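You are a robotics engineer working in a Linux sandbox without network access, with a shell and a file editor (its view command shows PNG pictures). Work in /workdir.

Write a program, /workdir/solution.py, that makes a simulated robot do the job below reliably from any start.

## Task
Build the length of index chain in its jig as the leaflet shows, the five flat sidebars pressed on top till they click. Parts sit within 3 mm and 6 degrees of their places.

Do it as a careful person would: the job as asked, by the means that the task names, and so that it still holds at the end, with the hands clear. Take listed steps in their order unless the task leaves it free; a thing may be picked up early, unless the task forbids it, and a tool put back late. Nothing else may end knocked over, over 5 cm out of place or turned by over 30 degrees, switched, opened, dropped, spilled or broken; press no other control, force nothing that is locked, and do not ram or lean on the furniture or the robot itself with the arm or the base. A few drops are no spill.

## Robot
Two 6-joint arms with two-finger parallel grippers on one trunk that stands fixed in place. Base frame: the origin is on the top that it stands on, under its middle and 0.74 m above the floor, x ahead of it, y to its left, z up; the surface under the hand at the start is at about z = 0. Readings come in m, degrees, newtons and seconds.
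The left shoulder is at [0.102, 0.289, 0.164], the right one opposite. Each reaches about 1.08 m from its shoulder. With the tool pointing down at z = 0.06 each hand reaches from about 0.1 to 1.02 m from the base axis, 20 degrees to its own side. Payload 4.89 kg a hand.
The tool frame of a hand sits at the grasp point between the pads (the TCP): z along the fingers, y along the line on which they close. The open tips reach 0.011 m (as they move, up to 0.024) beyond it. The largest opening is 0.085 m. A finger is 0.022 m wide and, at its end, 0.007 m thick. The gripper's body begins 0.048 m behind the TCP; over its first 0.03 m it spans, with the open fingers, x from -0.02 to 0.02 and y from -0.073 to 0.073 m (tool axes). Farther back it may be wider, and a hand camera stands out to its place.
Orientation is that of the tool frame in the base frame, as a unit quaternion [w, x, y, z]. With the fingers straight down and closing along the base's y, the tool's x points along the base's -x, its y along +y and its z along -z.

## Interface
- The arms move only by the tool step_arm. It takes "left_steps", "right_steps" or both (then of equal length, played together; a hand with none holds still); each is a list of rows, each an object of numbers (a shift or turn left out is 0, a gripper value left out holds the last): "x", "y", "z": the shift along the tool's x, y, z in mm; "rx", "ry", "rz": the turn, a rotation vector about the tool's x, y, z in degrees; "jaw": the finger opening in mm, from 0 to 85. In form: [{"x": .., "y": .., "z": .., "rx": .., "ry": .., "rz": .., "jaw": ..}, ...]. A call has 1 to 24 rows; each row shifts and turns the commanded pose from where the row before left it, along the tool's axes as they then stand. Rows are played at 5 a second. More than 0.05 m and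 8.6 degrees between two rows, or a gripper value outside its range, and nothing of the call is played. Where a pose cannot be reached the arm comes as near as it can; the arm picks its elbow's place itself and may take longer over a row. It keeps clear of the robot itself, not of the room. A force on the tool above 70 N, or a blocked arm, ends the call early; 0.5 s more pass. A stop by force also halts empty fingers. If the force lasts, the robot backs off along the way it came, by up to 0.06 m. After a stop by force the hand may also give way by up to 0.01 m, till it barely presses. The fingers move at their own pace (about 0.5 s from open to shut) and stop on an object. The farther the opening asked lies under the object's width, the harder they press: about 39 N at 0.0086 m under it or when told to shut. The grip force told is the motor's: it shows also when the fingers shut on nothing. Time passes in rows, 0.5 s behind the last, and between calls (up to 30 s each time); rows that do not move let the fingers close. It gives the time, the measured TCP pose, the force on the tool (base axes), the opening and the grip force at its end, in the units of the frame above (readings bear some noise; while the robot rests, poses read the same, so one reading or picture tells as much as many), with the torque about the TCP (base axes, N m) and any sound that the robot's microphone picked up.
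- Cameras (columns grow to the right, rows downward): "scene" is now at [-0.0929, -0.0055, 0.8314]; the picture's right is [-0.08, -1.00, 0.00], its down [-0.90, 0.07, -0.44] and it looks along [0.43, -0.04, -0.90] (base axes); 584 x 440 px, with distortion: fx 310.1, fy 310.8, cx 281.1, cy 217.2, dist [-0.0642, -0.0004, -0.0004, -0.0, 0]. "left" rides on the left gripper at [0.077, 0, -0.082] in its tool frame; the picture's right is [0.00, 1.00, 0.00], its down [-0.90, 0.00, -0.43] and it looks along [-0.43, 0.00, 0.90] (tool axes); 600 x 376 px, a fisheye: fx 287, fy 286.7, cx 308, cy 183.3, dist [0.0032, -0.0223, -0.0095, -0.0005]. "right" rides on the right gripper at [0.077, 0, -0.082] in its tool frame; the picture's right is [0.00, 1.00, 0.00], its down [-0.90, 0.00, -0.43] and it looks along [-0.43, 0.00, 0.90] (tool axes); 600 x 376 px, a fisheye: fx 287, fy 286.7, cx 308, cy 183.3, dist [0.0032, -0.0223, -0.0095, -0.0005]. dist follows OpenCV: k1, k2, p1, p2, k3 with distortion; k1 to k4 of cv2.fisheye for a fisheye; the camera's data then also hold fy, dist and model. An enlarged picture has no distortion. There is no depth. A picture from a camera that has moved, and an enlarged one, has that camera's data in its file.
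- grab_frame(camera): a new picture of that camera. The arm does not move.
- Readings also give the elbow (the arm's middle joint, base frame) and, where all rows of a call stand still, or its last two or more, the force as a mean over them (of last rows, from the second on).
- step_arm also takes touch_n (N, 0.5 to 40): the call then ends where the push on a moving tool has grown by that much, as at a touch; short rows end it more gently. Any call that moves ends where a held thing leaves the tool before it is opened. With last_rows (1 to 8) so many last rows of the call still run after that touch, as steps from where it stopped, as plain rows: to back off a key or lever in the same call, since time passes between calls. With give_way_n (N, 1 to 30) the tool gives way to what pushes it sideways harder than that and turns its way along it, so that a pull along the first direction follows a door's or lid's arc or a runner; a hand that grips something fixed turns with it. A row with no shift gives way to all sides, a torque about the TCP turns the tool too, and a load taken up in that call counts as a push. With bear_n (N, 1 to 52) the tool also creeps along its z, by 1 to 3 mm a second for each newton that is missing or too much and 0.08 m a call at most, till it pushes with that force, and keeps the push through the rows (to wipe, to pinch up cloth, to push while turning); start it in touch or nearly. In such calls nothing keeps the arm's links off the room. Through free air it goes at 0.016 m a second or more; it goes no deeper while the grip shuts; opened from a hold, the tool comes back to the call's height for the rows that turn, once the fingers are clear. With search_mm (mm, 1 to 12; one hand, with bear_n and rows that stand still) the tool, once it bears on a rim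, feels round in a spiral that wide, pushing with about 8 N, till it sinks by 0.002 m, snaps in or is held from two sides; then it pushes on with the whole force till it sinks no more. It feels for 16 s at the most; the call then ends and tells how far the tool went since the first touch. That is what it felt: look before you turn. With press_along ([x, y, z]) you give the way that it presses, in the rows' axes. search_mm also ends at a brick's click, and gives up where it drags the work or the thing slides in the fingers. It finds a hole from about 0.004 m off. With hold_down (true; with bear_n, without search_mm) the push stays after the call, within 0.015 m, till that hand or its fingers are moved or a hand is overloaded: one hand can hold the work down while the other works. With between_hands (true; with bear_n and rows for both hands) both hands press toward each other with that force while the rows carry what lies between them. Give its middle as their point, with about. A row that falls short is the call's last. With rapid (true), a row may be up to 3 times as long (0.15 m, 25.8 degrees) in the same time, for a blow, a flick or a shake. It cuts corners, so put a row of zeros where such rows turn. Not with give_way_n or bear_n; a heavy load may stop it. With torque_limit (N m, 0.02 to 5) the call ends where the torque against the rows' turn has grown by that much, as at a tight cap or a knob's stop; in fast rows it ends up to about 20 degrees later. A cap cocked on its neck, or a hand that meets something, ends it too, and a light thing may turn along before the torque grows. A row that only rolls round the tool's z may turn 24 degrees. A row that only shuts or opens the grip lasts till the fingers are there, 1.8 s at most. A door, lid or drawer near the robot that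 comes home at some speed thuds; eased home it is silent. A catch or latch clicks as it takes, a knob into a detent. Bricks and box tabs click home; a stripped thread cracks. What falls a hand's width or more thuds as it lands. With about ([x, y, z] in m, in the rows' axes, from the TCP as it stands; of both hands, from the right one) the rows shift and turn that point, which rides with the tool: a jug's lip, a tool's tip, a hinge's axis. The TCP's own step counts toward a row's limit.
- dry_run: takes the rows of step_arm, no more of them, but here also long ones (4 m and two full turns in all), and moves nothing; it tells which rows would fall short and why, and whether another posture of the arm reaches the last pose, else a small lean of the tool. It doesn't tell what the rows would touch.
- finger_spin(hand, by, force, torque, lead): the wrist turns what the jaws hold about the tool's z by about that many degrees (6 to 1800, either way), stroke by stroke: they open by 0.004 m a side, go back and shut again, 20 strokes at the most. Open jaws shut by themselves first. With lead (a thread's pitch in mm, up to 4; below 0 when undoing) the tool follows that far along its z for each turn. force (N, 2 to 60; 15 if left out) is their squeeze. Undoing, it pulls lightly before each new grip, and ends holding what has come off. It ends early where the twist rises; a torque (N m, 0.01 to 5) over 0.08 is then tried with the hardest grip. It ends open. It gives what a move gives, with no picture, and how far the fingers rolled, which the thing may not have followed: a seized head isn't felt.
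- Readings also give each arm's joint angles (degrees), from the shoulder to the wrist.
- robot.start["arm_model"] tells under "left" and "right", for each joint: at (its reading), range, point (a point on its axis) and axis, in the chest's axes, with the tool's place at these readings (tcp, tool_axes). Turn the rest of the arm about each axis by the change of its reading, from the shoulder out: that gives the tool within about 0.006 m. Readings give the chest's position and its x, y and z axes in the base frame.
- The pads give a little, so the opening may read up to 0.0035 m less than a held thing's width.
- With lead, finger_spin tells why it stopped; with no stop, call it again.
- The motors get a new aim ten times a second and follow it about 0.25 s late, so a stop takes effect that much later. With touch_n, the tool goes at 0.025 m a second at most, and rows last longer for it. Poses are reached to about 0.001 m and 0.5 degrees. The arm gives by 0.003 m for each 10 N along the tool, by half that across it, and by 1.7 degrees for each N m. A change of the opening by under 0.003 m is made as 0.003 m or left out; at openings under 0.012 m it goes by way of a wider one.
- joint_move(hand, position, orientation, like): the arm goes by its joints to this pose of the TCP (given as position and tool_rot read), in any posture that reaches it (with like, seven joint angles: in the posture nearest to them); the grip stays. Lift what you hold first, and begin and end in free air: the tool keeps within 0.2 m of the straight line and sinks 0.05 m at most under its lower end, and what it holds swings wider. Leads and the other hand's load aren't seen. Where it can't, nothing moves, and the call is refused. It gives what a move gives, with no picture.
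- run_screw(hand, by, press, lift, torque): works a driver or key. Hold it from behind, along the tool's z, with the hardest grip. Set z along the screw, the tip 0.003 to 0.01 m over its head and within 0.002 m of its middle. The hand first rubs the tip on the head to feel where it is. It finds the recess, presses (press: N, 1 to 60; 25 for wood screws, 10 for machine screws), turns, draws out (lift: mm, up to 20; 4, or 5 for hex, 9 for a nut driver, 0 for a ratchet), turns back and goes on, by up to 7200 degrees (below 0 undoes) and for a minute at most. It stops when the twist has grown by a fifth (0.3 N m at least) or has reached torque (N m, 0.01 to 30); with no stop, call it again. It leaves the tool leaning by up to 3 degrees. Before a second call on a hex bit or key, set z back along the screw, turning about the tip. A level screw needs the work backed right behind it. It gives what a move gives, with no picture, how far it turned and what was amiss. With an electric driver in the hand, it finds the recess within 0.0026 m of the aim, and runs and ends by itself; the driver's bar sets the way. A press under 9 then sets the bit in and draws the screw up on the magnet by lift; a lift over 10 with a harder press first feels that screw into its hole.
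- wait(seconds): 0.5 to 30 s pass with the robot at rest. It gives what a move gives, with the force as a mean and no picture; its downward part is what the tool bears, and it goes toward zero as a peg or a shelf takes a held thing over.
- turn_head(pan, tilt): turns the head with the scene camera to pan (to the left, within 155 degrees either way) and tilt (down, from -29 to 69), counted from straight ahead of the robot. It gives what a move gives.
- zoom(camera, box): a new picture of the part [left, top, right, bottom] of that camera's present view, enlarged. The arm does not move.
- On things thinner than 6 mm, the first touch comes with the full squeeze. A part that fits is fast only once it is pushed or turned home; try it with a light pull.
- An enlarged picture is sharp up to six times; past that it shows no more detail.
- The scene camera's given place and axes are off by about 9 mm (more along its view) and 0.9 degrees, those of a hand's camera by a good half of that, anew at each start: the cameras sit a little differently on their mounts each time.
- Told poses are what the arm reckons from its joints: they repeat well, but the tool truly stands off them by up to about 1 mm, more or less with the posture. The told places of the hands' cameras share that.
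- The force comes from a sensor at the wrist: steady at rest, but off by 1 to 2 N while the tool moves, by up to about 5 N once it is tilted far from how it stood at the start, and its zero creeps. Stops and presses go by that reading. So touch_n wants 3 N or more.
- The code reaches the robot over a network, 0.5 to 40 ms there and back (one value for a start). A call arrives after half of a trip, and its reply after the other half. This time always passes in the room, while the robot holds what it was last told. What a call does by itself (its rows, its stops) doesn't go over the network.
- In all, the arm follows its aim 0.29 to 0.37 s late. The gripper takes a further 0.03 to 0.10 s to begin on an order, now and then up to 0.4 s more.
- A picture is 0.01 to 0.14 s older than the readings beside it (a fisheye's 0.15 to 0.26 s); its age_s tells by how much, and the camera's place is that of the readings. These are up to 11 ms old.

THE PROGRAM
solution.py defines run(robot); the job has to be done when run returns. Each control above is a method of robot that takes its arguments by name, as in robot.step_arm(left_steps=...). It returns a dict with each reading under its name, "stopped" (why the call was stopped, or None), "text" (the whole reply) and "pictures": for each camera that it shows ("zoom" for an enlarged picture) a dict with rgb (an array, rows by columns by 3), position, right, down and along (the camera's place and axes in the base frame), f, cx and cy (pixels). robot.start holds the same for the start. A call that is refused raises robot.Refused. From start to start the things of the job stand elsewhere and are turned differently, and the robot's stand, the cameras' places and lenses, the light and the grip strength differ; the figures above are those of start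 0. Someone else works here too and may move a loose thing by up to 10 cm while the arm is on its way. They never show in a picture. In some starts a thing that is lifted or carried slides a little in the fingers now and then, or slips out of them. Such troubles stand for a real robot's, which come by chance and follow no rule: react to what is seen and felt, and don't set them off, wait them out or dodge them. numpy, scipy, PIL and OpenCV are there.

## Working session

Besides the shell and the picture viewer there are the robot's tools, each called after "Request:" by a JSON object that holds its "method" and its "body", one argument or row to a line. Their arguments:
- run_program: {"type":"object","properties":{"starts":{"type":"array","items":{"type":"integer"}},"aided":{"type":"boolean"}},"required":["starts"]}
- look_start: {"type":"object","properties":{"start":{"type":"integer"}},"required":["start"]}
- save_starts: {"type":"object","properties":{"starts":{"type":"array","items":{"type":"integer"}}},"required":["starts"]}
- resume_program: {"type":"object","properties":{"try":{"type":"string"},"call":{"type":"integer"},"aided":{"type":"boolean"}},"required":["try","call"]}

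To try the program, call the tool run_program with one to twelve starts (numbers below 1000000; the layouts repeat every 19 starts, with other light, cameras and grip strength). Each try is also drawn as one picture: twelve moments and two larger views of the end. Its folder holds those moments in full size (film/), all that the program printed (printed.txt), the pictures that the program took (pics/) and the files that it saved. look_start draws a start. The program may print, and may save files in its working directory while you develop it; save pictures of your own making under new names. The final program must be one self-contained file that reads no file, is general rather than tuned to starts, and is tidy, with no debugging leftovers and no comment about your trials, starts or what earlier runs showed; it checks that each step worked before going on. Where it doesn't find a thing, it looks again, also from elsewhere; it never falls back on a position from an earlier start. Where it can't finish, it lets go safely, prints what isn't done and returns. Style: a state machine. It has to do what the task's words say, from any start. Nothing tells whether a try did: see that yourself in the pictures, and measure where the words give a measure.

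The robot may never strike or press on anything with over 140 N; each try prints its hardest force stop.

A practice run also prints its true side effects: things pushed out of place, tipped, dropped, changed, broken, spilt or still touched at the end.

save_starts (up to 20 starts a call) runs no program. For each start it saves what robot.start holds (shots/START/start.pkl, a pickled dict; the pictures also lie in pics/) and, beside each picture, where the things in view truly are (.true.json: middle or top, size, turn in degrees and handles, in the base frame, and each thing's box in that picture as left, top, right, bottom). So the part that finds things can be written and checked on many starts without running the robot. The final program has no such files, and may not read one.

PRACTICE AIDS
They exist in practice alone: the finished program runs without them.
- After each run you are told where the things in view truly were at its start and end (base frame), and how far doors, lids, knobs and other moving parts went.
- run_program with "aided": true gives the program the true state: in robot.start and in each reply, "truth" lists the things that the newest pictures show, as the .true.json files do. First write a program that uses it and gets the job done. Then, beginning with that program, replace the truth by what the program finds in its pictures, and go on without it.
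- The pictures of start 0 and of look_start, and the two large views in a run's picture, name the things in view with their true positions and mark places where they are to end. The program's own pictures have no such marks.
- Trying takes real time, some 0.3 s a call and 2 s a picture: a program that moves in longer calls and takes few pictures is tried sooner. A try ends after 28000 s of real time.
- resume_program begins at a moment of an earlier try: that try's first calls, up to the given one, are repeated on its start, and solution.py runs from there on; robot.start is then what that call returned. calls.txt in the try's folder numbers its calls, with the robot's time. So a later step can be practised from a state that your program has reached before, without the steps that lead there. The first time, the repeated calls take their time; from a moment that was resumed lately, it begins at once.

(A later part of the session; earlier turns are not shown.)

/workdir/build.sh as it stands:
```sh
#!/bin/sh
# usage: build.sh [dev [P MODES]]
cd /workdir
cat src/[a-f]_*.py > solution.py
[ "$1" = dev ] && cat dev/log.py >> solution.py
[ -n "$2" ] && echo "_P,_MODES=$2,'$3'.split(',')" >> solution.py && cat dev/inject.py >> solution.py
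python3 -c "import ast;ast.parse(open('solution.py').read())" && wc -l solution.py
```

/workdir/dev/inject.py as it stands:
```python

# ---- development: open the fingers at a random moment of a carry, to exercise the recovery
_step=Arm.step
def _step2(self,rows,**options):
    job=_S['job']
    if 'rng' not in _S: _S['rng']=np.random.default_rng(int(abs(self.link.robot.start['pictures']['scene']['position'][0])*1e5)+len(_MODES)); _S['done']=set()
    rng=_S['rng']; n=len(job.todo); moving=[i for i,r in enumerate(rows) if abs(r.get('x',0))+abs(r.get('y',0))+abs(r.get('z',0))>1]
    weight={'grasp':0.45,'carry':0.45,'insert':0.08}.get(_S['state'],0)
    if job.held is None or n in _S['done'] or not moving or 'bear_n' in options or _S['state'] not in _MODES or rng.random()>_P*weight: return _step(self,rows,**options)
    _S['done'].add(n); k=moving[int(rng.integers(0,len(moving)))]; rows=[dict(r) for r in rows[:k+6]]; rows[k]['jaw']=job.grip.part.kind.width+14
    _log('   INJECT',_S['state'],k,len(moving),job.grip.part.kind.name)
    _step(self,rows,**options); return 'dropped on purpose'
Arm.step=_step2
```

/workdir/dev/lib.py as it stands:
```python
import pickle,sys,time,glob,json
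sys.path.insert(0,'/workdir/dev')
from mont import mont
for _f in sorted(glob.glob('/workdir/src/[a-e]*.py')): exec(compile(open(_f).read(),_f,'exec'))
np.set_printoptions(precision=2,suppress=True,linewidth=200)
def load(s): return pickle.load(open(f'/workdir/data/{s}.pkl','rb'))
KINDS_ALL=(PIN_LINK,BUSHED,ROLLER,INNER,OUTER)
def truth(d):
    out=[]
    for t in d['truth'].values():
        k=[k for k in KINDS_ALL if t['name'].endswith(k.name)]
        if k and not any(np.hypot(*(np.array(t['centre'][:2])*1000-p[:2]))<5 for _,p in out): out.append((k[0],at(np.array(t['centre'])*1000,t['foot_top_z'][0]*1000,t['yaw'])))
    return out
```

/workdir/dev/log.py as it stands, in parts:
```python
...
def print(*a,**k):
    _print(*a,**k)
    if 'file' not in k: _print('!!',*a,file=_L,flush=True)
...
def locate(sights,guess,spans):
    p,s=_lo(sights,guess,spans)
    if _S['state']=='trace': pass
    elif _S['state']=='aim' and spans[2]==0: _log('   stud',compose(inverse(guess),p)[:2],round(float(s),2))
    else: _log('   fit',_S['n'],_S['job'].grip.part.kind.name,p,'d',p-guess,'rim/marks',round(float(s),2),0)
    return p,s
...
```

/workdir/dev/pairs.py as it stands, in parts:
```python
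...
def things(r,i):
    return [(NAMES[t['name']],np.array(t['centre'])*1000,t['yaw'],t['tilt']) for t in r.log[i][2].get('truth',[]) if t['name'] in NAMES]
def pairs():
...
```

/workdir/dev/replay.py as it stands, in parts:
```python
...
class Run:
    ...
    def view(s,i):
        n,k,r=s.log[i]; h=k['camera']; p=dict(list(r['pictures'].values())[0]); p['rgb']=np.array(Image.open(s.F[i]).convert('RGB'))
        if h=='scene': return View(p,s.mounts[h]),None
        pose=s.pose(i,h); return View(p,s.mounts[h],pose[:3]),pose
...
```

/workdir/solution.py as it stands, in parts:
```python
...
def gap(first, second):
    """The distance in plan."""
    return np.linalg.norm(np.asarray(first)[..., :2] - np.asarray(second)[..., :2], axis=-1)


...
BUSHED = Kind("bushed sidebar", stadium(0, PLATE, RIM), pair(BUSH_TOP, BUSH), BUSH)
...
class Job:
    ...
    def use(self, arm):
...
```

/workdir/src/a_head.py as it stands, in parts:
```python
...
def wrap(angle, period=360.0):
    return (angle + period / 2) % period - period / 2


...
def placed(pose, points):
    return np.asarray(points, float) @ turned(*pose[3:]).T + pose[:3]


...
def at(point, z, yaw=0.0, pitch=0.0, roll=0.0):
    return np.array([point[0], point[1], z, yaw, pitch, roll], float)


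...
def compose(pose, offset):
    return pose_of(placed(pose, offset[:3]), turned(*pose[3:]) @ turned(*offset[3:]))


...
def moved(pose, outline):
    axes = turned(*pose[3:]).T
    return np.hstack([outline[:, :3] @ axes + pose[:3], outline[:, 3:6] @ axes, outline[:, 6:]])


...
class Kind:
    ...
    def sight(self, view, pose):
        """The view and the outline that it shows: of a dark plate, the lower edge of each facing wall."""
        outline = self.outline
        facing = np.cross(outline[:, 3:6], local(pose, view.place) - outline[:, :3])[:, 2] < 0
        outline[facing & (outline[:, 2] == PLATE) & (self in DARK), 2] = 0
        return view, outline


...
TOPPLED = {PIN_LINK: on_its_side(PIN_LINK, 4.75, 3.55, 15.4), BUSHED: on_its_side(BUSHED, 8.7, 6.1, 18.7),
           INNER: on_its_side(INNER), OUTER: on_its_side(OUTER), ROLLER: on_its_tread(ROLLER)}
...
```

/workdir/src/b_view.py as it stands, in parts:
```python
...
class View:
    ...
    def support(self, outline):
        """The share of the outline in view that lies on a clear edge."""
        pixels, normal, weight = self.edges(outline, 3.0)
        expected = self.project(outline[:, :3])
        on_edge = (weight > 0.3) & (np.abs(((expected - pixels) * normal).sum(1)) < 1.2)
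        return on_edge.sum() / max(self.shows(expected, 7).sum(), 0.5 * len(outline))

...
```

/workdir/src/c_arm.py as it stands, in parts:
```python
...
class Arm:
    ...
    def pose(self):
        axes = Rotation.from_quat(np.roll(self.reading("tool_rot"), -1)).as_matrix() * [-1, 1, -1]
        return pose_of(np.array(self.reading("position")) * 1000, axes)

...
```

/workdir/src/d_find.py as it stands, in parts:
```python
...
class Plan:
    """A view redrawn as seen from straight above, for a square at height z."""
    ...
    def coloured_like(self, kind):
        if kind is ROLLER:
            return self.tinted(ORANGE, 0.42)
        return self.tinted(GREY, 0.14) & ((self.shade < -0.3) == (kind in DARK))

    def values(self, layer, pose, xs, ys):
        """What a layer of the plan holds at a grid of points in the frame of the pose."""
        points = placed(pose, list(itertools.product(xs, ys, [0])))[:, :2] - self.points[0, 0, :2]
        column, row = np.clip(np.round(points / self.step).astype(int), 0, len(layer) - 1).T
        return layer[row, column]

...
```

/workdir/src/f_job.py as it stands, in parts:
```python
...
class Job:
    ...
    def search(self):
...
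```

```bash
cd /workdir && cat dev/pics.py dev/mont.py; ls runs/023_start45/pics | grep png | wc -l; ls runs/023_start45/pics | grep png | sed -n '60,140p' | tr '\n' ' '; echo; sed -n '440,620p' runs/023_start45/calls.txt | awk '{printf "%s:%s:%s ", $1,$2,substr($4,1,4)}'; echo; cat runs/023_start45/pics/$(ls runs/023_start45/pics | grep json | sed -n 70p)
```

```text
import sys,glob,pickle
sys.path.insert(0,'/workdir/dev')
from mont import mont
def files(run):
    """call index in rec.pkl -> picture file"""
    log=pickle.load(open(f'/workdir/runs/{run}/rec.pkl','rb'))
    out={}
    for i,(n,k,r) in enumerate(log):
        for c in r.get('pictures',{}):
            out.setdefault(i,[]).append(c)
    fs=sorted(glob.glob(f'/workdir/runs/{run}/pics/*.png'),key=lambda f:int(f.split('/')[-1].split('_')[0]))
    fs=[f for f in fs if not f.split('/')[-1].startswith('000_')]
    return dict(zip([i for i in out if i],fs))
if __name__=='__main__':
    F=files(sys.argv[1]); fs=[F[int(i)] for i in sys.argv[4:]]; print(fs)
    mont(fs,'/workdir/tmp/a.png',int(sys.argv[2]),float(sys.argv[3]))
import sys, numpy as np
from PIL import Image
def mont(files,out,cols=3,scale=1.0):
    ims=[Image.open(f).convert('RGB') if isinstance(f,str) else Image.fromarray(f) for f in files]
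    ims=[i.resize((int(i.width*scale),int(i.height*scale)),Image.LANCZOS) if scale!=1 else i for i in ims]
    w=max(i.width for i in ims);h=max(i.height for i in ims)
    rows=-(-len(ims)//cols)
    M=Image.new('RGB',(w*cols,h*rows))
    for k,i in enumerate(ims): M.paste(i,(k%cols*w,k//cols*h))
    M.save(out)
if __name__=='__main__':
    mont(sys.argv[4:],sys.argv[1],int(sys.argv[2]),float(sys.argv[3]))
156
379_zoom.png 387_zoom.png 399_zoom.png 404_right.png 405_zoom.png 415_zoom.png 426_zoom.png 437_right.png 438_zoom.png 447_zoom.png 459_zoom.png 469_right.png 470_zoom.png 480_zoom.png 491_zoom.png 504_right.png 505_zoom.png 517_right.png 518_zoom.png 521_zoom.png 527_scene.png 528_zoom.png 529_zoom.png 530_zoom.png 531_zoom.png 532_zoom.png 533_zoom.png 538_right.png 539_zoom.png 542_zoom.png 546_right.png 547_zoom.png 550_zoom.png 553_right.png 554_zoom.png 557_zoom.png 562_right.png 563_zoom.png 577_right.png 578_zoom.png 581_zoom.png 586_right.png 587_zoom.png 596_zoom.png 606_zoom.png 615_right.png 616_zoom.png 628_scene.png 629_zoom.png 630_zoom.png 631_zoom.png 632_zoom.png 633_zoom.png 634_zoom.png 640_right.png 641_zoom.png 651_right.png 652_zoom.png 667_left.png 682_right.png 688_right.png 697_left.png 700_left.png 703_left.png 713_right.png 716_right.png 719_right.png 722_right.png 733_left.png 747_right.png 752_right.png 756_right.png 778_right.png 783_scene.png 784_zoom.png 785_zoom.png 786_zoom.png 787_zoom.png 788_zoom.png 789_zoom.png 795_right.png 
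440:549.3:step 441:550.3:step 442:551.3:step 443:552.3:step 444:555.6:step 445:556.6:step 446:556.6:dry_ 447:557.8:step 448:557.8:zoom 449:559.6:step 450:560.8:step 451:562.8:step 452:565.0:step 453:566.2:step 454:568.4:step 455:569.6:step 456:570.8:step 457:570.8:dry_ 458:576.2:step 459:577.0:step 460:577.0:grab 461:577.2:zoom 462:577.5:dry_ 463:578.7:step 464:581.9:step 465:582.7:step 466:584.3:step 467:585.7:step 468:585.8:dry_ 469:587.0:step 470:587.0:dry_ 471:589.3:step 472:590.7:step 473:590.7:grab 474:590.7:zoom 475:590.7:dry_ 476:592.3:step 477:592.3:zoom 478:621.1:dry_ 479:623.5:step 480:629.0:step 481:631.2:step 482:631.2:grab 483:632.8:zoom 484:633.2:zoom 485:633.7:zoom 486:634.1:zoom 487:634.6:zoom 488:635.0:zoom 489:641.4:step 490:643.6:step 491:643.6:dry_ 492:645.8:step 493:645.8:grab 494:645.8:zoom 495:645.9:dry_ 496:647.5:step 497:647.5:zoom 498:677.5:dry_ 499:680.1:step 500:680.1:grab 501:680.1:zoom 502:680.1:dry_ 503:681.7:step 504:681.7:zoom 505:708.2:dry_ 506:710.6:step 507:710.6:grab 508:710.6:zoom 509:710.6:dry_ 510:712.2:step 511:712.2:zoom 512:732.0:step 513:732.0:dry_ 514:734.0:step 515:734.0:grab 516:734.2:zoom 517:734.3:dry_ 518:735.5:step 519:736.5:step 520:737.5:step 521:741.3:step 522:742.1:step 523:743.7:step 524:745.1:step 525:745.1:dry_ 526:749.3:step 527:749.3:dry_ 528:751.1:step 529:752.5:step 530:752.5:grab 531:752.5:zoom 532:752.5:dry_ 533:754.1:step 534:754.2:zoom 535:771.6:step 536:771.7:dry_ 537:773.5:step 538:773.5:grab 539:773.6:zoom 540:773.8:dry_ 541:775.0:step 542:778.5:step 543:779.3:step 544:780.9:step 545:782.3:step 546:782.3:dry_ 547:784.9:step 548:784.9:zoom 549:786.8:step 550:788.0:step 551:789.0:step 552:790.0:step 553:791.0:step 554:793.9:step 555:794.9:step 556:794.9:dry_ 557:796.1:step 558:796.1:zoom 559:797.5:step 560:798.8:step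 561:800.9:step 562:803.1:step 563:804.3:step 564:805.5:step 565:805.8:dry_ 566:808.8:step 567:808.8:grab 568:809.0:zoom 569:809.2:dry_ 570:810.4:step 571:814.0:step 572:815.0:step 573:815.0:dry_ 574:816.4:step 575:817.0:dry_ 576:819.5:step 577:824.9:step 578:827.1:step 579:827.1:grab 580:828.5:zoom 581:829.0:zoom 582:829.4:zoom 583:829.8:zoom 584:830.1:zoom 585:830.6:zoom 586:836.8:step 587:839.0:step 588:840.2:step 589:840.2:dry_ 590:842.6:step 591:842.6:grab 592:842.8:zoom 593:843.0:dry_ 594:844.2:step 595:847.6:step 596:848.6:step 597:848.6:dry_ 598:850.0:step 599:851.2:step 600:851.2:dry_ 601:852.4:step 602:852.4:grab 603:852.6:zoom 604:853.5:dry_ 605:853.6:dry_ 606:853.6:dry_ 607:853.6:dry_ 608:856.0:step 609:861.4:step 610:863.6:step 611:869.2:step 612:871.4:step 613:871.4:dry_ 614:876.8:step 615:877.8:step 616:878.8:step 617:878.8:grab 618:879.8:dry_ 619:879.9:dry_ 620:879.9:dry_ 
{"position": [0.3392, -0.2231, 0.18], "right": [-1.0, 0.0039, -0.0046], "down": [0.0014, 0.9016, 0.4326], "along": [0.0059, 0.4326, -0.9016], "f": 828.7, "cx": 303.0, "cy": 304.1, "age_s": 0.214}
```

```bash
cd /workdir/runs/023_start45/pics && python3 ../../../dev/mont.py /workdir/tmp/a.png 4 0.6 518_zoom.png 521_zoom.png 539_zoom.png 547_zoom.png 554_zoom.png 563_zoom.png 578_zoom.png 581_zoom.png 587_zoom.png 616_zoom.png 641_zoom.png 652_zoom.png
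```

```text
(no output)
```

View /workdir/tmp/a.png

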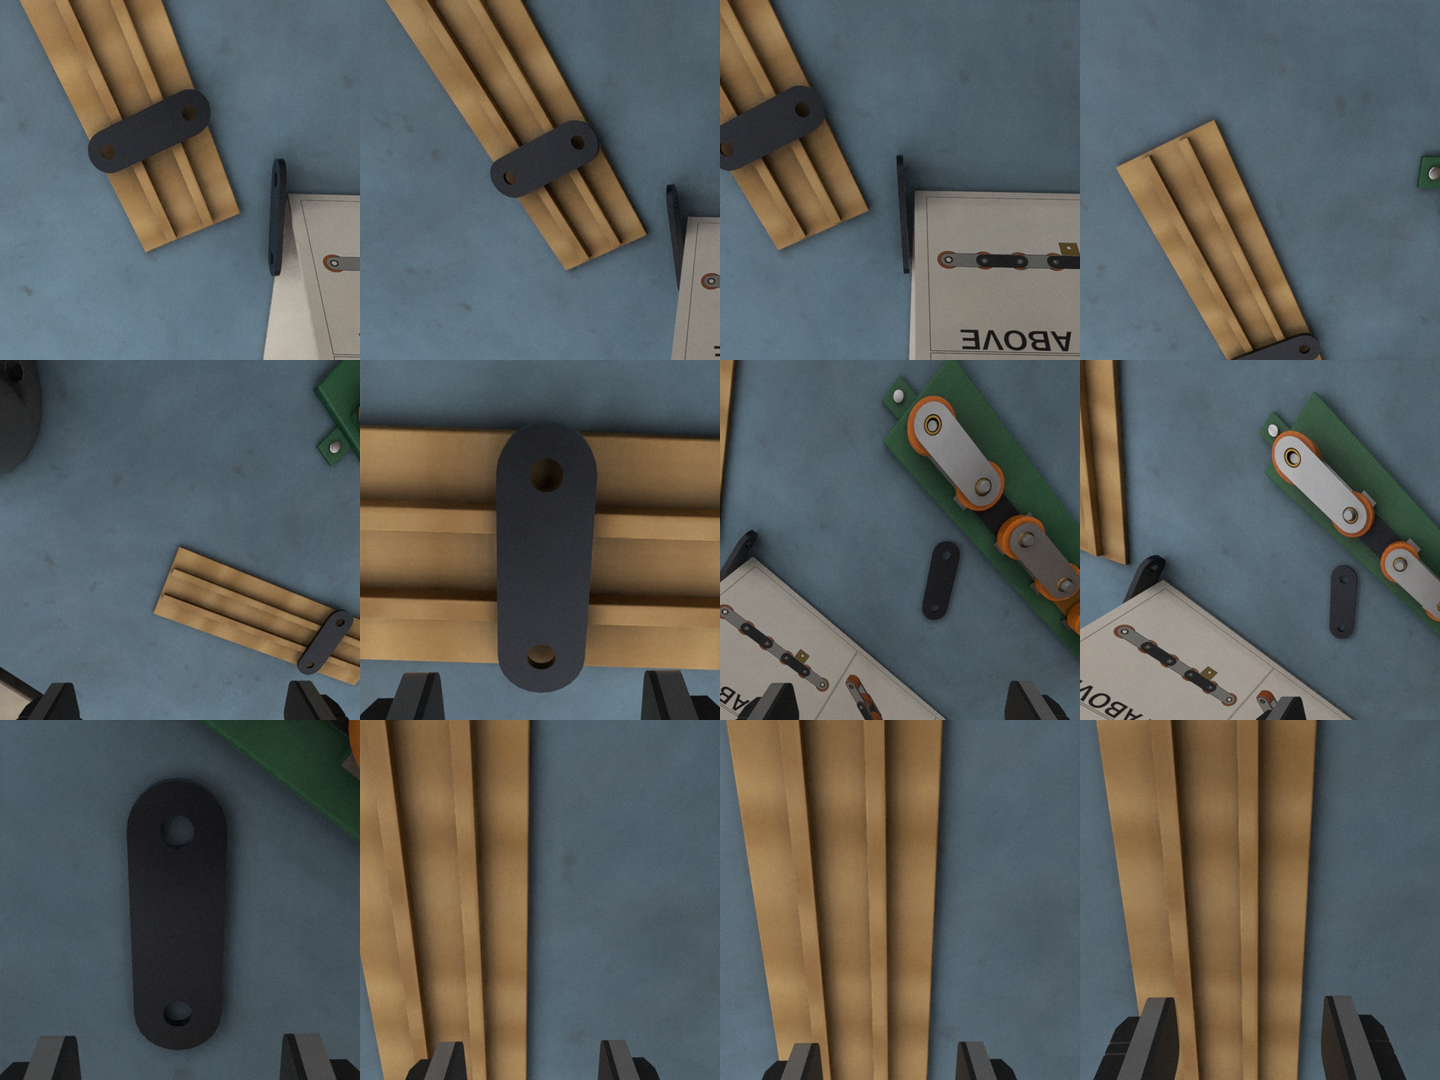

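```bash
cd /workdir && cat > dev/force.py <<'EOF'

# ---- development: go straight for the bushed sidebar by the mast with the right arm
_c=Job.calibrate
def _c2(self):
    r=_c(self); self.todo=[s for s in self.todo if s.kind is BUSHED][:1]
    for p in self.bench.loose:
        if p.kind is BUSHED and gap(p.pose,(84,12))>30: p.failures=9
    self.use(self.arms[0]); self.patience=25
    return r
Job.calibrate=_c2
EOF
./build.sh dev && cat dev/force.py >> solution.py
```

```text
1637 solution.py
```

Request:
{"method": "run_program", "body": {
  "starts": [39],
  "aided": true
}}

```text
start 39: the program ran to its end; ended at 379 s after 231 calls; force stops 0; side effects: none; picture: runs/025_start39/film.png
truly, at the start (base frame, m): pin link middle [0.408, 0.374, 0.022], turned -148.0 degrees; bushed sidebar middle [0.084, 0.012, 0.014], turned -101.0 degrees; chain roller middle [0.274, 0.235, 0.009], turned -166.0 degrees; chain roller middle [0.173, 0.253, 0.009], turned 3.0 degrees; bushed sidebar middle [0.451, -0.08, 0.014], turned -104.0 degrees; chain roller middle [0.416, 0.068, 0.009], turned -57.0 degrees; chain roller middle [0.425, 0.188, 0.009], turned 84.0 degrees; bushed sidebar middle [0.22, 0.01, 0.014], turned -139.0 degrees; chain roller middle [0.551, 0.248, 0.009], turned 12.0 degrees; chain roller middle [0.322, 0.327, 0.009], turned -175.0 degrees; inner sidebar middle [0.354, -0.425, 0.016], turned -106.0 degrees; inner sidebar middle [0.411, -0.441, 0.016], turned -106.0 degrees; inner sidebar middle [0.469, -0.458, 0.016], turned -106.0 degrees; outer sidebar middle [0.526, -0.475, 0.016], turned -106.0 degrees; outer sidebar middle [0.584, -0.492, 0.016], turned -106.0 degrees; chain leaflet middle [0.682, -0.069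, 0.133], turned -78.0 degrees
truly, at the end (base frame, m): pin link middle [0.408, 0.374, 0.022], turned -148.0 degrees; bushed sidebar middle [0.084, 0.012, 0.014], turned -101.0 degrees; chain roller middle [0.274, 0.235, 0.009], turned -166.0 degrees; chain roller middle [0.173, 0.253, 0.009], turned 3.0 degrees; bushed sidebar middle [0.451, -0.08, 0.014], turned -104.0 degrees; chain roller middle [0.416, 0.068, 0.009], turned -57.0 degrees; chain roller middle [0.425, 0.188, 0.009], turned 84.0 degrees; bushed sidebar middle [0.22, 0.01, 0.014], turned -139.0 degrees; chain roller middle [0.551, 0.248, 0.009], turned 12.0 degrees; chain roller middle [0.322, 0.327, 0.009], turned -175.0 degrees; inner sidebar middle [0.354, -0.425, 0.016], turned -106.0 degrees; inner sidebar middle [0.411, -0.441, 0.016], turned -106.0 degrees; inner sidebar middle [0.469, -0.458, 0.016], turned -106.0 degrees; outer sidebar middle [0.526, -0.475, 0.016], turned -106.0 degrees; outer sidebar middle [0.584, -0.492, 0.016], turned -106.0 degrees; sidebar rest middle [0.469, -0.458, 0.007], turned -106.0 degrees
GRASP: the right arm fell short
GRASP: the right arm fell short
GRASP: the right arm fell short
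Not done: the bushed sidebar on joints (0, 1)
```

```bash
cd /workdir && sed -n '8,40p' runs/025_start39/log.txt | cut -c1-170; python3 - <<'EOF'
import pickle,numpy as np,re
L=pickle.load(open('runs/025_start39/rec.pkl','rb'))
T=open('runs/025_start39/log.txt').read()
g=int(re.search(r'GRASP call (\d+)',T).group(1))
for i in range(g-4,g+7):
    n,k,r=L[i]
    rows=k.get('right_steps',[])
    print(i,n,len(rows),{a:round(b,1) for a,b in rows[0].items()} if rows else '',r.get('right_position'),r.get('right_joint angles'),r.get('right_opening'))
    print('    ',[l[:260] for l in r['text'].split('\n') if not l.startswith(('left_','right_','chest','head','time','right joints')) and 'truth' not in l and 'truly' not in l][:2])
EOF
```

```text
CHOOSE call 66 t=115.8 right
   grip right bushed sidebar [88. 14.  0. 85.  0.  0.] 0 25 0 False room 11.3
INSPECT call 118 t=194.9 right
   fit 120 bushed sidebar [84.63 12.47  0.58 79.14  0.   -0.  ] d [-0.37 -0.03  0.58 -0.86  0.   -0.  ] rim/marks 0.97 0
GRASP call 121 t=194.9 right
!! GRASP: the right arm fell short
RECOVER call 123 t=200.6 right
CHOOSE call 125 t=202.0 right
   grip right bushed sidebar [84.63 12.47  0.58 79.14  0.   -0.  ] 0 25 0 False room 16.3
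INSPECT call 170 t=281.6 right
   fit 172 bushed sidebar [84.52 12.83  0.63 79.17  0.   -0.  ] d [-0.11  1.86  0.06 -0.83  0.   -0.  ] rim/marks 0.97 0
GRASP call 173 t=281.6 right
!! GRASP: the right arm fell short
RECOVER call 176 t=288.2 right
CHOOSE call 178 t=289.6 right
   grip right bushed sidebar [84.52 12.83  0.63 79.17  0.   -0.  ] 0 25 0 False room 16.3
INSPECT call 221 t=366.3 right
   fit 223 bushed sidebar [84.42 12.68  0.43 79.18  0.   -0.  ] d [-1.61 -0.15 -0.2  -0.82  0.   -0.  ] rim/marks 0.97 0
GRASP call 224 t=366.3 right
!! GRASP: the right arm fell short
RECOVER call 227 t=373.0 right
RETIRE call 229 t=374.4 right
!! Not done: the bushed sidebar on joints (0, 1)
END 232 calls 268 s real
117 dry_run 18 {'x': 32.2, 'y': 20.4, 'z': 16.9, 'rx': 0.1, 'ry': 1.5, 'rz': -3.9} None None None
     ['every row is in reach']
118 step_arm 19 {'x': 32.2, 'y': 20.4, 'z': 16.9, 'rx': 0.1, 'ry': 1.5, 'rz': -3.9} [0.0911, 0.0583, 0.1029] [72.7, 19.1, 0.0, 101.9, 96.6, 95.1, -11.3] 0.0425
     []
119 grab_frame 0  None None None
     ['taken']
120 zoom 0  None None None
     ['3.04 times; it has an f, cx and cy of its own']
121 dry_run 2 {'x': 1.5, 'y': -0.1, 'z': 36.1, 'rx': -2.5, 'ry': -0.0, 'rz': 5.3} None None None
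     ['every row is in reach']
122 step_arm 3 {'x': 1.5, 'y': -0.1, 'z': 36.1, 'rx': -2.5, 'ry': -0.0, 'rz': 5.3} [0.0901, 0.0417, 0.0711] [71.2, 19.5, 0.0, 106.8, 101.4, 93.3, -7.3] 0.0425
     []
123 step_arm 17 {'x': -0.0, 'y': -0.0, 'z': 4.5, 'rx': 0.0, 'ry': 0.0, 'rz': 0.0} [0.0863, 0.0214, 0.027] [70.9, 21.3, 0.0, 112.6, 109.0, 93.5, -7.6] 0.0425
     []
124 dry_run 1 {'x': -0.0, 'y': -0.0, 'z': -80.6, 'rx': 0.0, 'ry': 0.0, 'rz': 0.0} None None None
     ['every row is in reach']
125 step_arm 4 {'x': -0.0, 'y': -0.0, 'z': -40.3, 'rx': 0.0, 'ry': 0.0, 'rz': -0.0} [0.0926, 0.0552, 0.1] [71.4, 18.9, 0.0, 102.6, 96.6, 93.2, -7.1] 0.0425
     []
126 dry_run 21 {'x': 13.9, 'y': -36.0, 'z': -5.7, 'rx': -1.8, 'ry': -2.5, 'rz': 4.2} None None None
     ["right hand would fall short: row 21 (row 21: the arm would meet the robot's body; short by 0.046 m and 0.0 degrees; no clear posture reaches the last pose from here)"]
127 dry_run 17 {'x': 28.7, 'y': -28.4, 'z': -5.0, 'rx': -2.0, 'ry': -1.5, 'rz': 4.4} None None None
     ['every row is in reach']
```

```bash
cd /workdir && for r in 024_start39 020_start1 018_start20; do echo $r; grep -E "grip .*bushed sidebar \[ ?(7|8|9)[0-9]\.|dragged" runs/$r/log.txt | cut -c1-150; done; python3 - <<'EOF'
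import pickle,numpy as np,re
L=pickle.load(open('runs/025_start39/rec.pkl','rb'))
print(L[123][2]['right_ft_force'],L[123][2]['stopped'])
for i in range(66,119):
    n,k,r=L[i]
    h='right' if 'right_steps' in k else 'left'
    t=[l[:200] for l in r['text'].split('\n') if 'short' in l]
    print(i,n[:4],h[0],len(k.get(h+'_steps',[])),np.round(np.array(r.get(h+'_position',[0,0,0]))*1000) if n=='step_arm' else re.sub('.*would fall short: ','',t[0])[:110] if t else 'ok')
EOF
```

```text
024_start39
   grip left bushed sidebar [88. 14.  0. 85.  0.  0.] 180 -15 -22 False room 44.1
020_start1
   dragged to [471.71 -80.55   0.45  76.52   0.    -0.  ]
   grip left bushed sidebar [85. 11.  0. 80.  0.  0.] 180 -15 -22 False room 61.7
   dragged to [ 515.33 -518.6    14.1    73.64   -0.     -0.  ]
018_start20
   grip right bushed sidebar [85.  12.5  0.  80. ] 0 15 0 room 63.9
   grip right bushed sidebar [84.23 12.2   0.13 79.03] 0 15 22 room 63.9
[-2.0, -0.1, 1.2] None
66 step r 8 [ 480. -420.  375.]
67 step r 1 [ 480. -420.  375.]
68 dry_ r 18 row 18 (row 18: the arm would meet the robot's body; short by 0.039 m and 0.0 degrees; no clear posture reache
69 dry_ r 17 row 17 (row 17: the arm would meet the robot's body; short by 0.036 m and 0.0 degrees; no clear posture reache
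70 dry_ r 1 ok
71 step r 3 [ 480. -420.  375.]
72 step r 24 [-206. -825.  559.]
73 step r 8 [-380. -655.  601.]
74 step l 24 [429. 655. 423.]
75 step l 8 [480. 420. 375.]
76 step l 1 [480. 420. 375.]
77 dry_ l 19 row 19 (row 19: the arm would meet the robot's body; short by 0.037 m and 0.0 degrees; no clear posture reache
78 dry_ l 17 row 17 (row 17: the arm would meet the robot's body; short by 0.037 m and 0.0 degrees; no clear posture reache
79 dry_ l 1 ok
80 step l 3 [480. 420. 375.]
81 step l 24 [-208.  824.  558.]
82 step l 8 [-381.  656.  601.]
83 step r 24 [ 428. -654.  423.]
84 step r 8 [ 479. -420.  374.]
85 dry_ r 18 row 18 (row 18: the arm would meet the robot's body; short by 0.043 m and 0.0 degrees; no clear posture reache
86 dry_ r 17 row 17 (row 17: the arm would meet the robot's body; short by 0.043 m and 0.0 degrees; no clear posture reache
87 dry_ r 18 row 18 (row 18: the arm would meet the robot's body; short by 0.042 m and 0.0 degrees; no clear posture reache
88 dry_ r 17 row 17 (row 17: the arm would meet the robot's body; short by 0.042 m and 0.0 degrees; no clear posture reache
89 dry_ r 1 ok
90 step r 3 [ 479. -420.  375.]
91 step r 24 [-205. -826.  559.]
92 step r 8 [-381. -655.  601.]
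93 step l 24 [428. 655. 423.]
94 step l 8 [480. 420. 375.]
95 dry_ l 19 row 19 (row 19: the arm would meet the robot's body; short by 0.011 m and 0.0 degrees; no clear posture reache
96 dry_ l 19 row 19 (row 19: the arm would meet the robot's body; short by 0.043 m and 0.0 degrees; no clear posture reache
97 dry_ l 16 row 16 (row 16: the arm would meet the robot's body; short by 0.012 m and 0.0 degrees; no clear posture reache
98 dry_ l 17 row 17 (row 17: the arm would meet the robot's body; short by 0.043 m and 0.0 degrees; no clear posture reache
99 dry_ l 19 row 19 (row 19: the arm would meet the robot's body; short by 0.005 m and 0.0 degrees; no clear posture reache
100 dry_ l 16 row 16 (row 16: the arm would meet the robot's body; short by 0.005 m and 0.0 degrees; no clear posture reache
101 dry_ l 1 ok
102 step l 3 [480. 420. 374.]
103 step l 24 [-206.  825.  559.]
104 step l 8 [-380.  656.  600.]
105 step r 24 [ 429. -655.  424.]
106 step r 8 [ 480. -420.  375.]
107 dry_ r 18 row 18 (row 18: the arm would meet the robot's body; short by 0.039 m and 0.0 degrees; no clear posture reache
108 dry_ r 17 row 17 (row 17: the arm would meet the robot's body; short by 0.04 m and 0.0 degrees; no clear posture reaches
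109 dry_ r 18 row 18 (row 18: the arm would meet the robot's body; short by 0.005 m and 0.0 degrees; no clear posture reache
110 dry_ r 18 row 18 (row 18: the arm would meet the robot's body; short by 0.042 m and 0.0 degrees; no clear posture reache
111 dry_ r 17 row 17 (row 17: the arm would meet the robot's body; short by 0.042 m and 0.0 degrees; no clear posture reache
112 dry_ r 17 row 17 (row 17: the arm would meet the robot's body; short by 0.005 m and 0.0 degrees; no clear posture reache
113 dry_ r 18 row 18 (row 18: the arm would meet the robot's body; short by 0.044 m and 0.0 degrees; no clear posture reache
114 dry_ r 17 row 17 (row 17: the arm would meet the robot's body; short by 0.042 m and 0.0 degrees; no clear posture reache
115 dry_ r 18 row 18 (row 18: the arm would meet the robot's body; short by 0.045 m and 0.0 degrees; no clear posture reache
116 dry_ r 18 row 18 (row 18: the arm would meet the robot's body; short by 0.039 m and 0.0 degrees; no clear posture reache
117 dry_ r 18 ok
118 step r 19 [ 91.  58. 103.]
```

```bash
cd /workdir && awk '/held thing left/{f=1} f{print; n++} n>44{exit}' runs/024_start39/log.txt | grep -v -E "^(RECOVER|CHOOSE)" | sed -E 's/ +/ /g' | cut -c1-230; cat dev/pairs.py dev/evalpairs.py
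```

```text
 stop 118 stopped in row 4 (left hand): the held thing left the tool; the commanded pose is now the measured one
!! GRASP: stopped in row 4 (left hand): the held thing left the tool; the commanded pose is now the measured one
TRACE call 118 t=179.4 left
 strays 126 bushed sidebar [451.7 -79.95] 9 s [(0.75, 'bushed ', [444, -85, 0, 68, 0, 0]), (0.7, 'bushed ', [444, -85, 1, 68, 0, 0])]
SEARCH call 126 t=185.3 left
 parts [('bushe', 444, -85, 68, 1.0), ('rolle', 274, 234, 0, 0.98), ('rolle', 174, 252, 0, 0.98), ('rolle', 322, 326, 0, 0.97), ('bushe', 86, 12, 80, 0.62), ('rolle', 549, 246, 0, 0.98), ('rolle', 416, 68, 0, 0.98), ('rolle', 424,
 clues [[394.0, 49.0], [258.0, 525.0], [-14.0, 519.0], [134.0, -708.0]]
TRACE call 137 t=206.0 left
 strays 146 bushed sidebar [393.82 48.86] 22 s [(0.75, 'bushed ', [340, 6, 18, 90, 0, 0]), (0.7, 'bushed ', [340, 6, 18, 90, 0, 0]), (0.45, 'toppled', [332, 24, 15, 271, 0, 0]), (0.45, 'toppled', [342, 4, 0, 271, 0, 33])]
TRACE call 146 t=222.0 left
 strays 153 bushed sidebar [258.24 524.84] 24 s [(0.19, 'bushed ', [199, 536, 26, 0, 0, 0]), (0.19, 'bushed ', [355, 537, 36, 0, 0, 0]), (0.18, 'bushed ', [205, 536, 25, 0, 0, 0]), (0.18, 'toppled', [349, 547, 12, 176, -21, -31])]
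TRACE call 153 t=250.3 left
 strays 161 bushed sidebar [-14. 519.] 17 s [(0.13, 'bushed ', [37, 578, 8, 78, 0, 0]), (0.13, 'bushed ', [39, 568, 21, 31, 0, 0]), (0.11, 'bushed ', [11, 570, 4, 54, 0, 0]), (0.11, 'bushed ', [36, 570, 0, 26, -5, 28])]
TRACE call 161 t=282.6 left
 strays 175 bushed sidebar [ 134.5 -708.5] 30 s [(0.57, 'toppled', [65, -764, -4, 185, 11, -40]), (0.51, 'toppled', [107, -761, 2, 186, 13, -40]), (0.46, 'toppled', [169, -745, 28, 187, 15, -38]), (0.41, 'toppled', [178, -749, 19,
 grip right toppled bushed sidebar [ 65.17 -764.1 -3.6 185.01 10.63 -40.34] 0 0 0 False room 71.8
INSPECT call 178 t=365.8 right
 fit 180 toppled bushed sidebar [ 74.1 -768.8 -4.42 181.9 10.63 -40.34] d [ 8.94 -4.7 -0.82 -3.11 -0. -0. ] rim/marks 0.41 0
GRASP call 181 t=365.8 right
 feel 183 False z 30.3 left 0.3 [-0.5, -0.3, 0.7] 
!! GRASP: the fingers shut to 0 mm, not on the toppled bushed sidebar
 grip right bushed sidebar [444.16 -84.6 0.47 68.37 0. -0. ] 0 0 0 False room 33.6
INSPECT call 191 t=383.7 right
 fit 193 bushed sidebar [444.52 -83.92 0.46 68.33 0. -0. ] d [ 0.36 0.69 -0. -0.04 0. -0. ] rim/marks 0.89 0
GRASP call 194 t=383.7 right
 feel 196 True z 22.4 left 4.4 [-0.5, -0.2, 1.5] 
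 held guess [ 0.3 0. -23.34 0. 0.1 0. ] 29.9 50.1
CARRY call 199 t=391.9 right
AIM call 201 t=393.7 right
 fit 202 bushed sidebar [ 0.1 -0.06 -23.48 -0.04 0.18 -0.08] d [-0.2 -0.06 -0.14 -0.04 0.09 -0.08] rim/marks 0.81 0
 stud [0.26 0.02] 0.96
 stud [0.26 0.04] 1.0
 target (4, 5) [ 0.26 0.03 0. -179.98 0. 0. ]
INSERT call 202 t=393.7 right
 feel 210 True z 40.6 left 2.2 [-1.5, -0.6, 2.6] [ 339.99 -247. 17.12 90.12 0.18 0.08]
VERIFY call 213 t=410.1 right
exec(open('/workdir/dev/replay.py').read())
NAMES={'pin link':PIN_LINK,'bushed sidebar':BUSHED,'chain roller':ROLLER,'inner sidebar':INNER,'outer sidebar':OUTER}
def things(r,i):
    return [(NAMES[t['name']],np.array(t['centre'])*1000,t['yaw'],t['tilt']) for t in r.log[i][2].get('truth',[]) if t['name'] in NAMES]
def pairs():
    out=[]
    for d in sorted(glob.glob('/workdir/runs/020_*')):
        r=Run(d.split('/')[-1]); mode=None
        for l in r.text:
            if 'INJECT' in l: mode=l.split()[1]
            m=re.match(r'   PAIR (\d+) (\d+) (\d+) ([a-z ]+) \| (\S+) (\S+)',l)
            if m:
                a,b,w=map(int,m.groups()[:3]); kind=[k for k in KINDS_ALL if k.name==m.group(4)][0]; spot=np.array(m.groups()[4:],float)
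                T=things(r,w); out.append((r,a,b,w,kind,at(spot,0),mode,T))
    return out
if __name__=='__main__':
    for n,(r,a,b,w,kind,spot,mode,T) in enumerate(pairs()):
        t=sorted([t for t in T if t[0] is kind],key=lambda t:gap(t[1],spot))
        print(n,r.name[9:],kind.name[:5],mode,*( (int(gap(t[0][1],spot)),int(t[0][1][2]),t[0][3]) if t else ('none',)),end=' | ')
import sys
exec(open('/workdir/dev/pairs.py').read().replace("__name__=='__main__'","0"))
from multiprocessing import Pool
P=pairs()
def centre(lie,pose): return placed(pose,(0,0,lie.height/2 if not(lie.upright and lie.half>10 and not lie.upright.flat) else 15))
def job(n):
    cv2.setNumThreads(1)
    r,a,b,w,kind,spot,mode,T=P[n]
    t=sorted([t for t in T if t[0] is kind],key=lambda t:gap(t[1],spot))
    if not t: return n,None
    t0=time.time(); F=find_strays([r.view(a)[0],r.view(b)[0]],spot,kind); dt=time.time()-t0
    out=[]
    for s,lie,pose in F:
        c=centre(lie,pose); d=[np.linalg.norm(c-x[1]) for x in T]; j=int(np.argmin(d)); x=T[j]
        top=60<x[3]<125; ok=d[j]<(22 if top else 5) and top==bool(lie.upright) and (not kind.half or abs(wrap(pose[3]-x[2],180))<8)
        tilt=np.degrees(np.arccos(turned(*pose[3:])[2,2]))
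        out.append((round(float(s),2),'T' if lie.upright else 'U',('me' if x is t[0] else 'same' if x[0] is kind else 'other') if ok else 'FALSE',pose,round(d[j],1),round(tilt)))
    return n,(kind.name[:5],int(gap(t[0][1],spot)),t[0][3],dt,out)
if __name__=='__main__':
    ns=[int(x) for x in sys.argv[1:]] or range(len(P))
    with Pool(2) as p: R=dict(p.map(job,ns,1))
    pickle.dump(R,open('/workdir/tmp/evalpairs.pkl','wb'))
    for n,v in R.items():
        if v is None: continue
        k,g,tilt,dt,out=v
        me=[o for o in out if o[2]=='me']; fa=[o for o in out if o[2]=='FALSE']
        best=me[0][0] if me else 0; f=fa[0][0] if fa else 0
        if best<0.75 or f>best-0.2 or len(ns)<20 or (me and abs(me[0][5]-min(tilt,180-tilt))>4 and me[0][1]=="U"): print(n,k,'gap',g,'tilt',tilt,f'{dt:.0f}s me',(me[0][0],me[0][1],float(me[0][4]),me[0][5]) if me else None,'false',(fa[0][0],fa[0][1],float(fa[0][4]),fa[0][5]) if fa else None)
    print('mean time',np.mean([v[3] for v in R.values() if v]))
```

```bash
cd /workdir && cat > dev/strayset.py <<'EOF'
exec(open('/workdir/dev/pairs.py').read().replace("__name__=='__main__'","0"))
import ast
def centre(lie,pose): return placed(pose,(0,0,lie.height/2 if not(lie.upright and lie.half>10 and not lie.upright.flat) else 15))
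def cases(pattern):
    for d in sorted(glob.glob(f'/workdir/runs/{pattern}')):
        r=Run(d.split('/')[-1])
        for l in r.text:
            m=re.match(r'   strays (\d+) ([a-z ]+) \[(.*?)\] \d+ s (.*)',l)
            if not m: continue
            n=int(m.group(1)); kind=[k for k in KINDS_ALL if k.name==m.group(2)][0]
            w=max(i for i in range(n) if r.log[i][0]=='grab_frame'); zs=[i for i in range(w,n+1) if r.log[i][0]=='zoom']
            T=things(r,w)+[t for z in zs for t in things(r,z)]
            yield r,w,zs,kind,np.array(m.group(3).split(),float),ast.literal_eval(m.group(4)),T
def label(lie,pose,T):
    if not T: return False
    c=centre(lie,pose); d=[np.linalg.norm(c-x[1]) for x in T]; j=int(np.argmin(d)); x=T[j]; top=50<x[3]<130
    return bool(d[j]<(24 if top else 7) and top==bool(lie.upright) and (lie.half<10 or abs(wrap(pose[3]-x[2],180))<10))
if __name__=='__main__':
    out=[]
    for pat in ('021_*','022_*','024_*'):
        for r,w,zs,kind,spot,C,T in cases(pat):
            seen=[]
            for s,name,p in C:
                lie=TOPPLED[kind] if name=='toppled' else kind; p=np.array(p,float)
                if s<0.45 or any(l is lie and gap(p,q)<8 for l,q in seen): continue
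                seen.append((lie,p)); views=[r.view(z)[0] for z in zs]
                free=np.array([1,1,1,lie.half>0,abs(p[4:]).max()>0,abs(p[4:]).max()>0])
                p=locate([lie.sight(v,p) for v in views],p,free*0.9)[0]
                out.append((r.name,zs,kind.name,name=='toppled',s,p,label(lie,p,T)))
    pickle.dump(out,open('/workdir/tmp/strayset.pkl','wb')); print(len(out),sum(o[-1] for o in out))
EOF
time python3 dev/strayset.py
```

```text
229 144
real	1m8.603s
user	0m58.639s
sys	0m9.689s
```

```bash
cd /workdir && cat > tmp/t21.py <<'EOF'
exec(open('/workdir/dev/replay.py').read())
S=pickle.load(open('/workdir/tmp/strayset.pkl','rb')); R={}; out=[]
for name,zs,kn,top,s,p,ok in S:
    r=R.setdefault(name,None) or R.__setitem__(name,Run(name)) or R[name]
    kind=[k for k in KINDS_ALL if k.name==kn][0]; lie=TOPPLED[kind] if top else kind
    views=[r.view(z)[0] for z in zs]
    slid=[np.mean([v.support(moved(compose(p,at((d,0),0)),lie.sight(v,p)[1])) for v in views]) for d in (-90,90)]
    c=placed(p,lie.rim[:,:3].mean(0)); col=[]
    for v in views:
        plan=Plan(v,c,120,c[2],1.5); col.append(plan.values(plan.coloured_like(kind),at(c,0,p[3]),range(-18,19,3),(-1,1)).mean())
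    out.append((name,zs,kn,top,s,p,ok,slid,col))
pickle.dump(out,open('/workdir/tmp/strayfeat.pkl','wb'))
print('FALSE >0.5')
for name,zs,kn,top,s,p,ok,slid,col in out:
    if not ok and s>0.52: print(name[2:].replace('_start','/'),zs[-1],kn[:5],'T' if top else 'U',s,p.round().astype(int).tolist(),'slid',np.round(slid,1),'col',np.round(col,1))
print('TRUE weak')
for name,zs,kn,top,s,p,ok,slid,col in out:
    if ok and (max(slid)>0.25 or min(col)<0.45): print(name[2:].replace('_start','/'),zs[-1],kn[:5],'T' if top else 'U',s,p.round().astype(int).tolist(),'slid',np.round(slid,1),'col',np.round(col,1))
EOF
python3 tmp/t21.py
```

```text
FALSE >0.5
1/10 487 outer U 0.56 [417, -314, 43, 19, -34, 38] slid [0.6 0.4] col [0.5 0.8]
1/10 487 outer T 0.55 [406, -268, -11, 69, 15, 26] slid [0.2 0. ] col [0.5 0.8]
1/10 487 outer T 0.54 [355, -296, -11, 163, 0, 0] slid [0.5 0.5] col [0.5 0. ]
1/10 487 outer T 0.54 [405, -308, -13, 246, 0, 0] slid [0.2 0.2] col [0.2 0.1]
1/14 502 inner T 0.71 [476, 65, -11, 270, 3, -41] slid [0. 0.] col [1. 1.]
1/14 656 outer T 0.57 [362, -300, -9, 346, 0, 0] slid [0.5 0.3] col [0.4 0. ]
1/14 656 outer T 0.56 [389, -307, -9, 166, 0, 0] slid [0.1 0.6] col [0.3 0. ]
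1/2 508 outer T 0.6 [386, -358, -12, 355, 0, 0] slid [0.3 0.4] col [0.5 0. ]
1/22 274 rolle T 0.56 [423, 47, 3, 245, 9, -40] slid [0.2 0. ] col [0.9 0.7]
1/22 292 rolle T 0.55 [429, 45, -7, 65, -6, 31] slid [0.  0.1] col [0.9 0.9]
1/22 495 inner U 1.0 [351, -144, 1, 83, 0, 0] slid [0.1 0. ] col [1. 1.]
1/23 429 rolle T 0.53 [195, 304, -4, 147, -4, 36] slid [0.  0.2] col [0.9 0.2]
1/23 625 outer T 0.7 [587, -339, -16, 279, 0, 0] slid [0.1 0. ] col [0.  0.1]
1/23 674 outer T 0.57 [586, -337, -13, 99, 0, 0] slid [0.  0.1] col [0. 0.]
1/37 1030 outer T 0.65 [278, 280, -17, 91, 0, 0] slid [0.4 0.2] col [0. 0.]
1/37 1111 outer T 0.57 [332, -462, 14, 180, 0, 0] slid [0.4 0.5] col [0.5 0. ]
1/37 1157 outer T 0.6 [581, 519, -6, 174, 0, 0] slid [0.3 0. ] col [0. 0.]
1/6 458 inner T 0.53 [397, -54, -12, 75, -1, 41] slid [0. 0.] col [1. 1.]
2/11 545 inner U 1.0 [395, 2, 0, 96, 0, 0] slid [0.  0.1] col [1. 1.]
2/11 545 inner U 1.0 [339, 8, 41, 90, 0, 0] slid [0.1 0.1] col [1. 1.]
2/11 577 inner U 0.99 [419, 16, 0, 94, 0, 0] slid [0. 0.] col [1. 1.]
2/11 577 inner U 0.96 [339, 8, 41, 90, 0, 0] slid [0.1 0.1] col [1. 1.]
2/16 280 rolle U 0.98 [420, -88, -1, -82, 0, 0] slid [0. 0.] col [0.5 0.7]
2/16 280 rolle U 0.86 [290, -25, 21, -82, 0, 0] slid [0.1 0.1] col [0.7 0.7]
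4/39 175 bushe T 0.57 [65, -764, -4, 185, 11, -40] slid [0.4 0.6] col [0. 0.]
TRUE weak
1/23 429 rolle U 0.99 [204, 314, -1, 81, 0, 0] slid [0. 0.] col [0.7 0.4]
2/11 399 inner T 0.85 [372, 3, 11, 267, 0, 0] slid [0.1 0.3] col [1. 1.]
2/8 314 rolle U 0.88 [342, -89, 20, -84, 0, 0] slid [0.3 0.3] col [0.9 0.5]
4/39 146 bushe U 0.75 [340, 6, 18, 90, 0, 0] slid [0.3 0.1] col [0.9 0.9]
```

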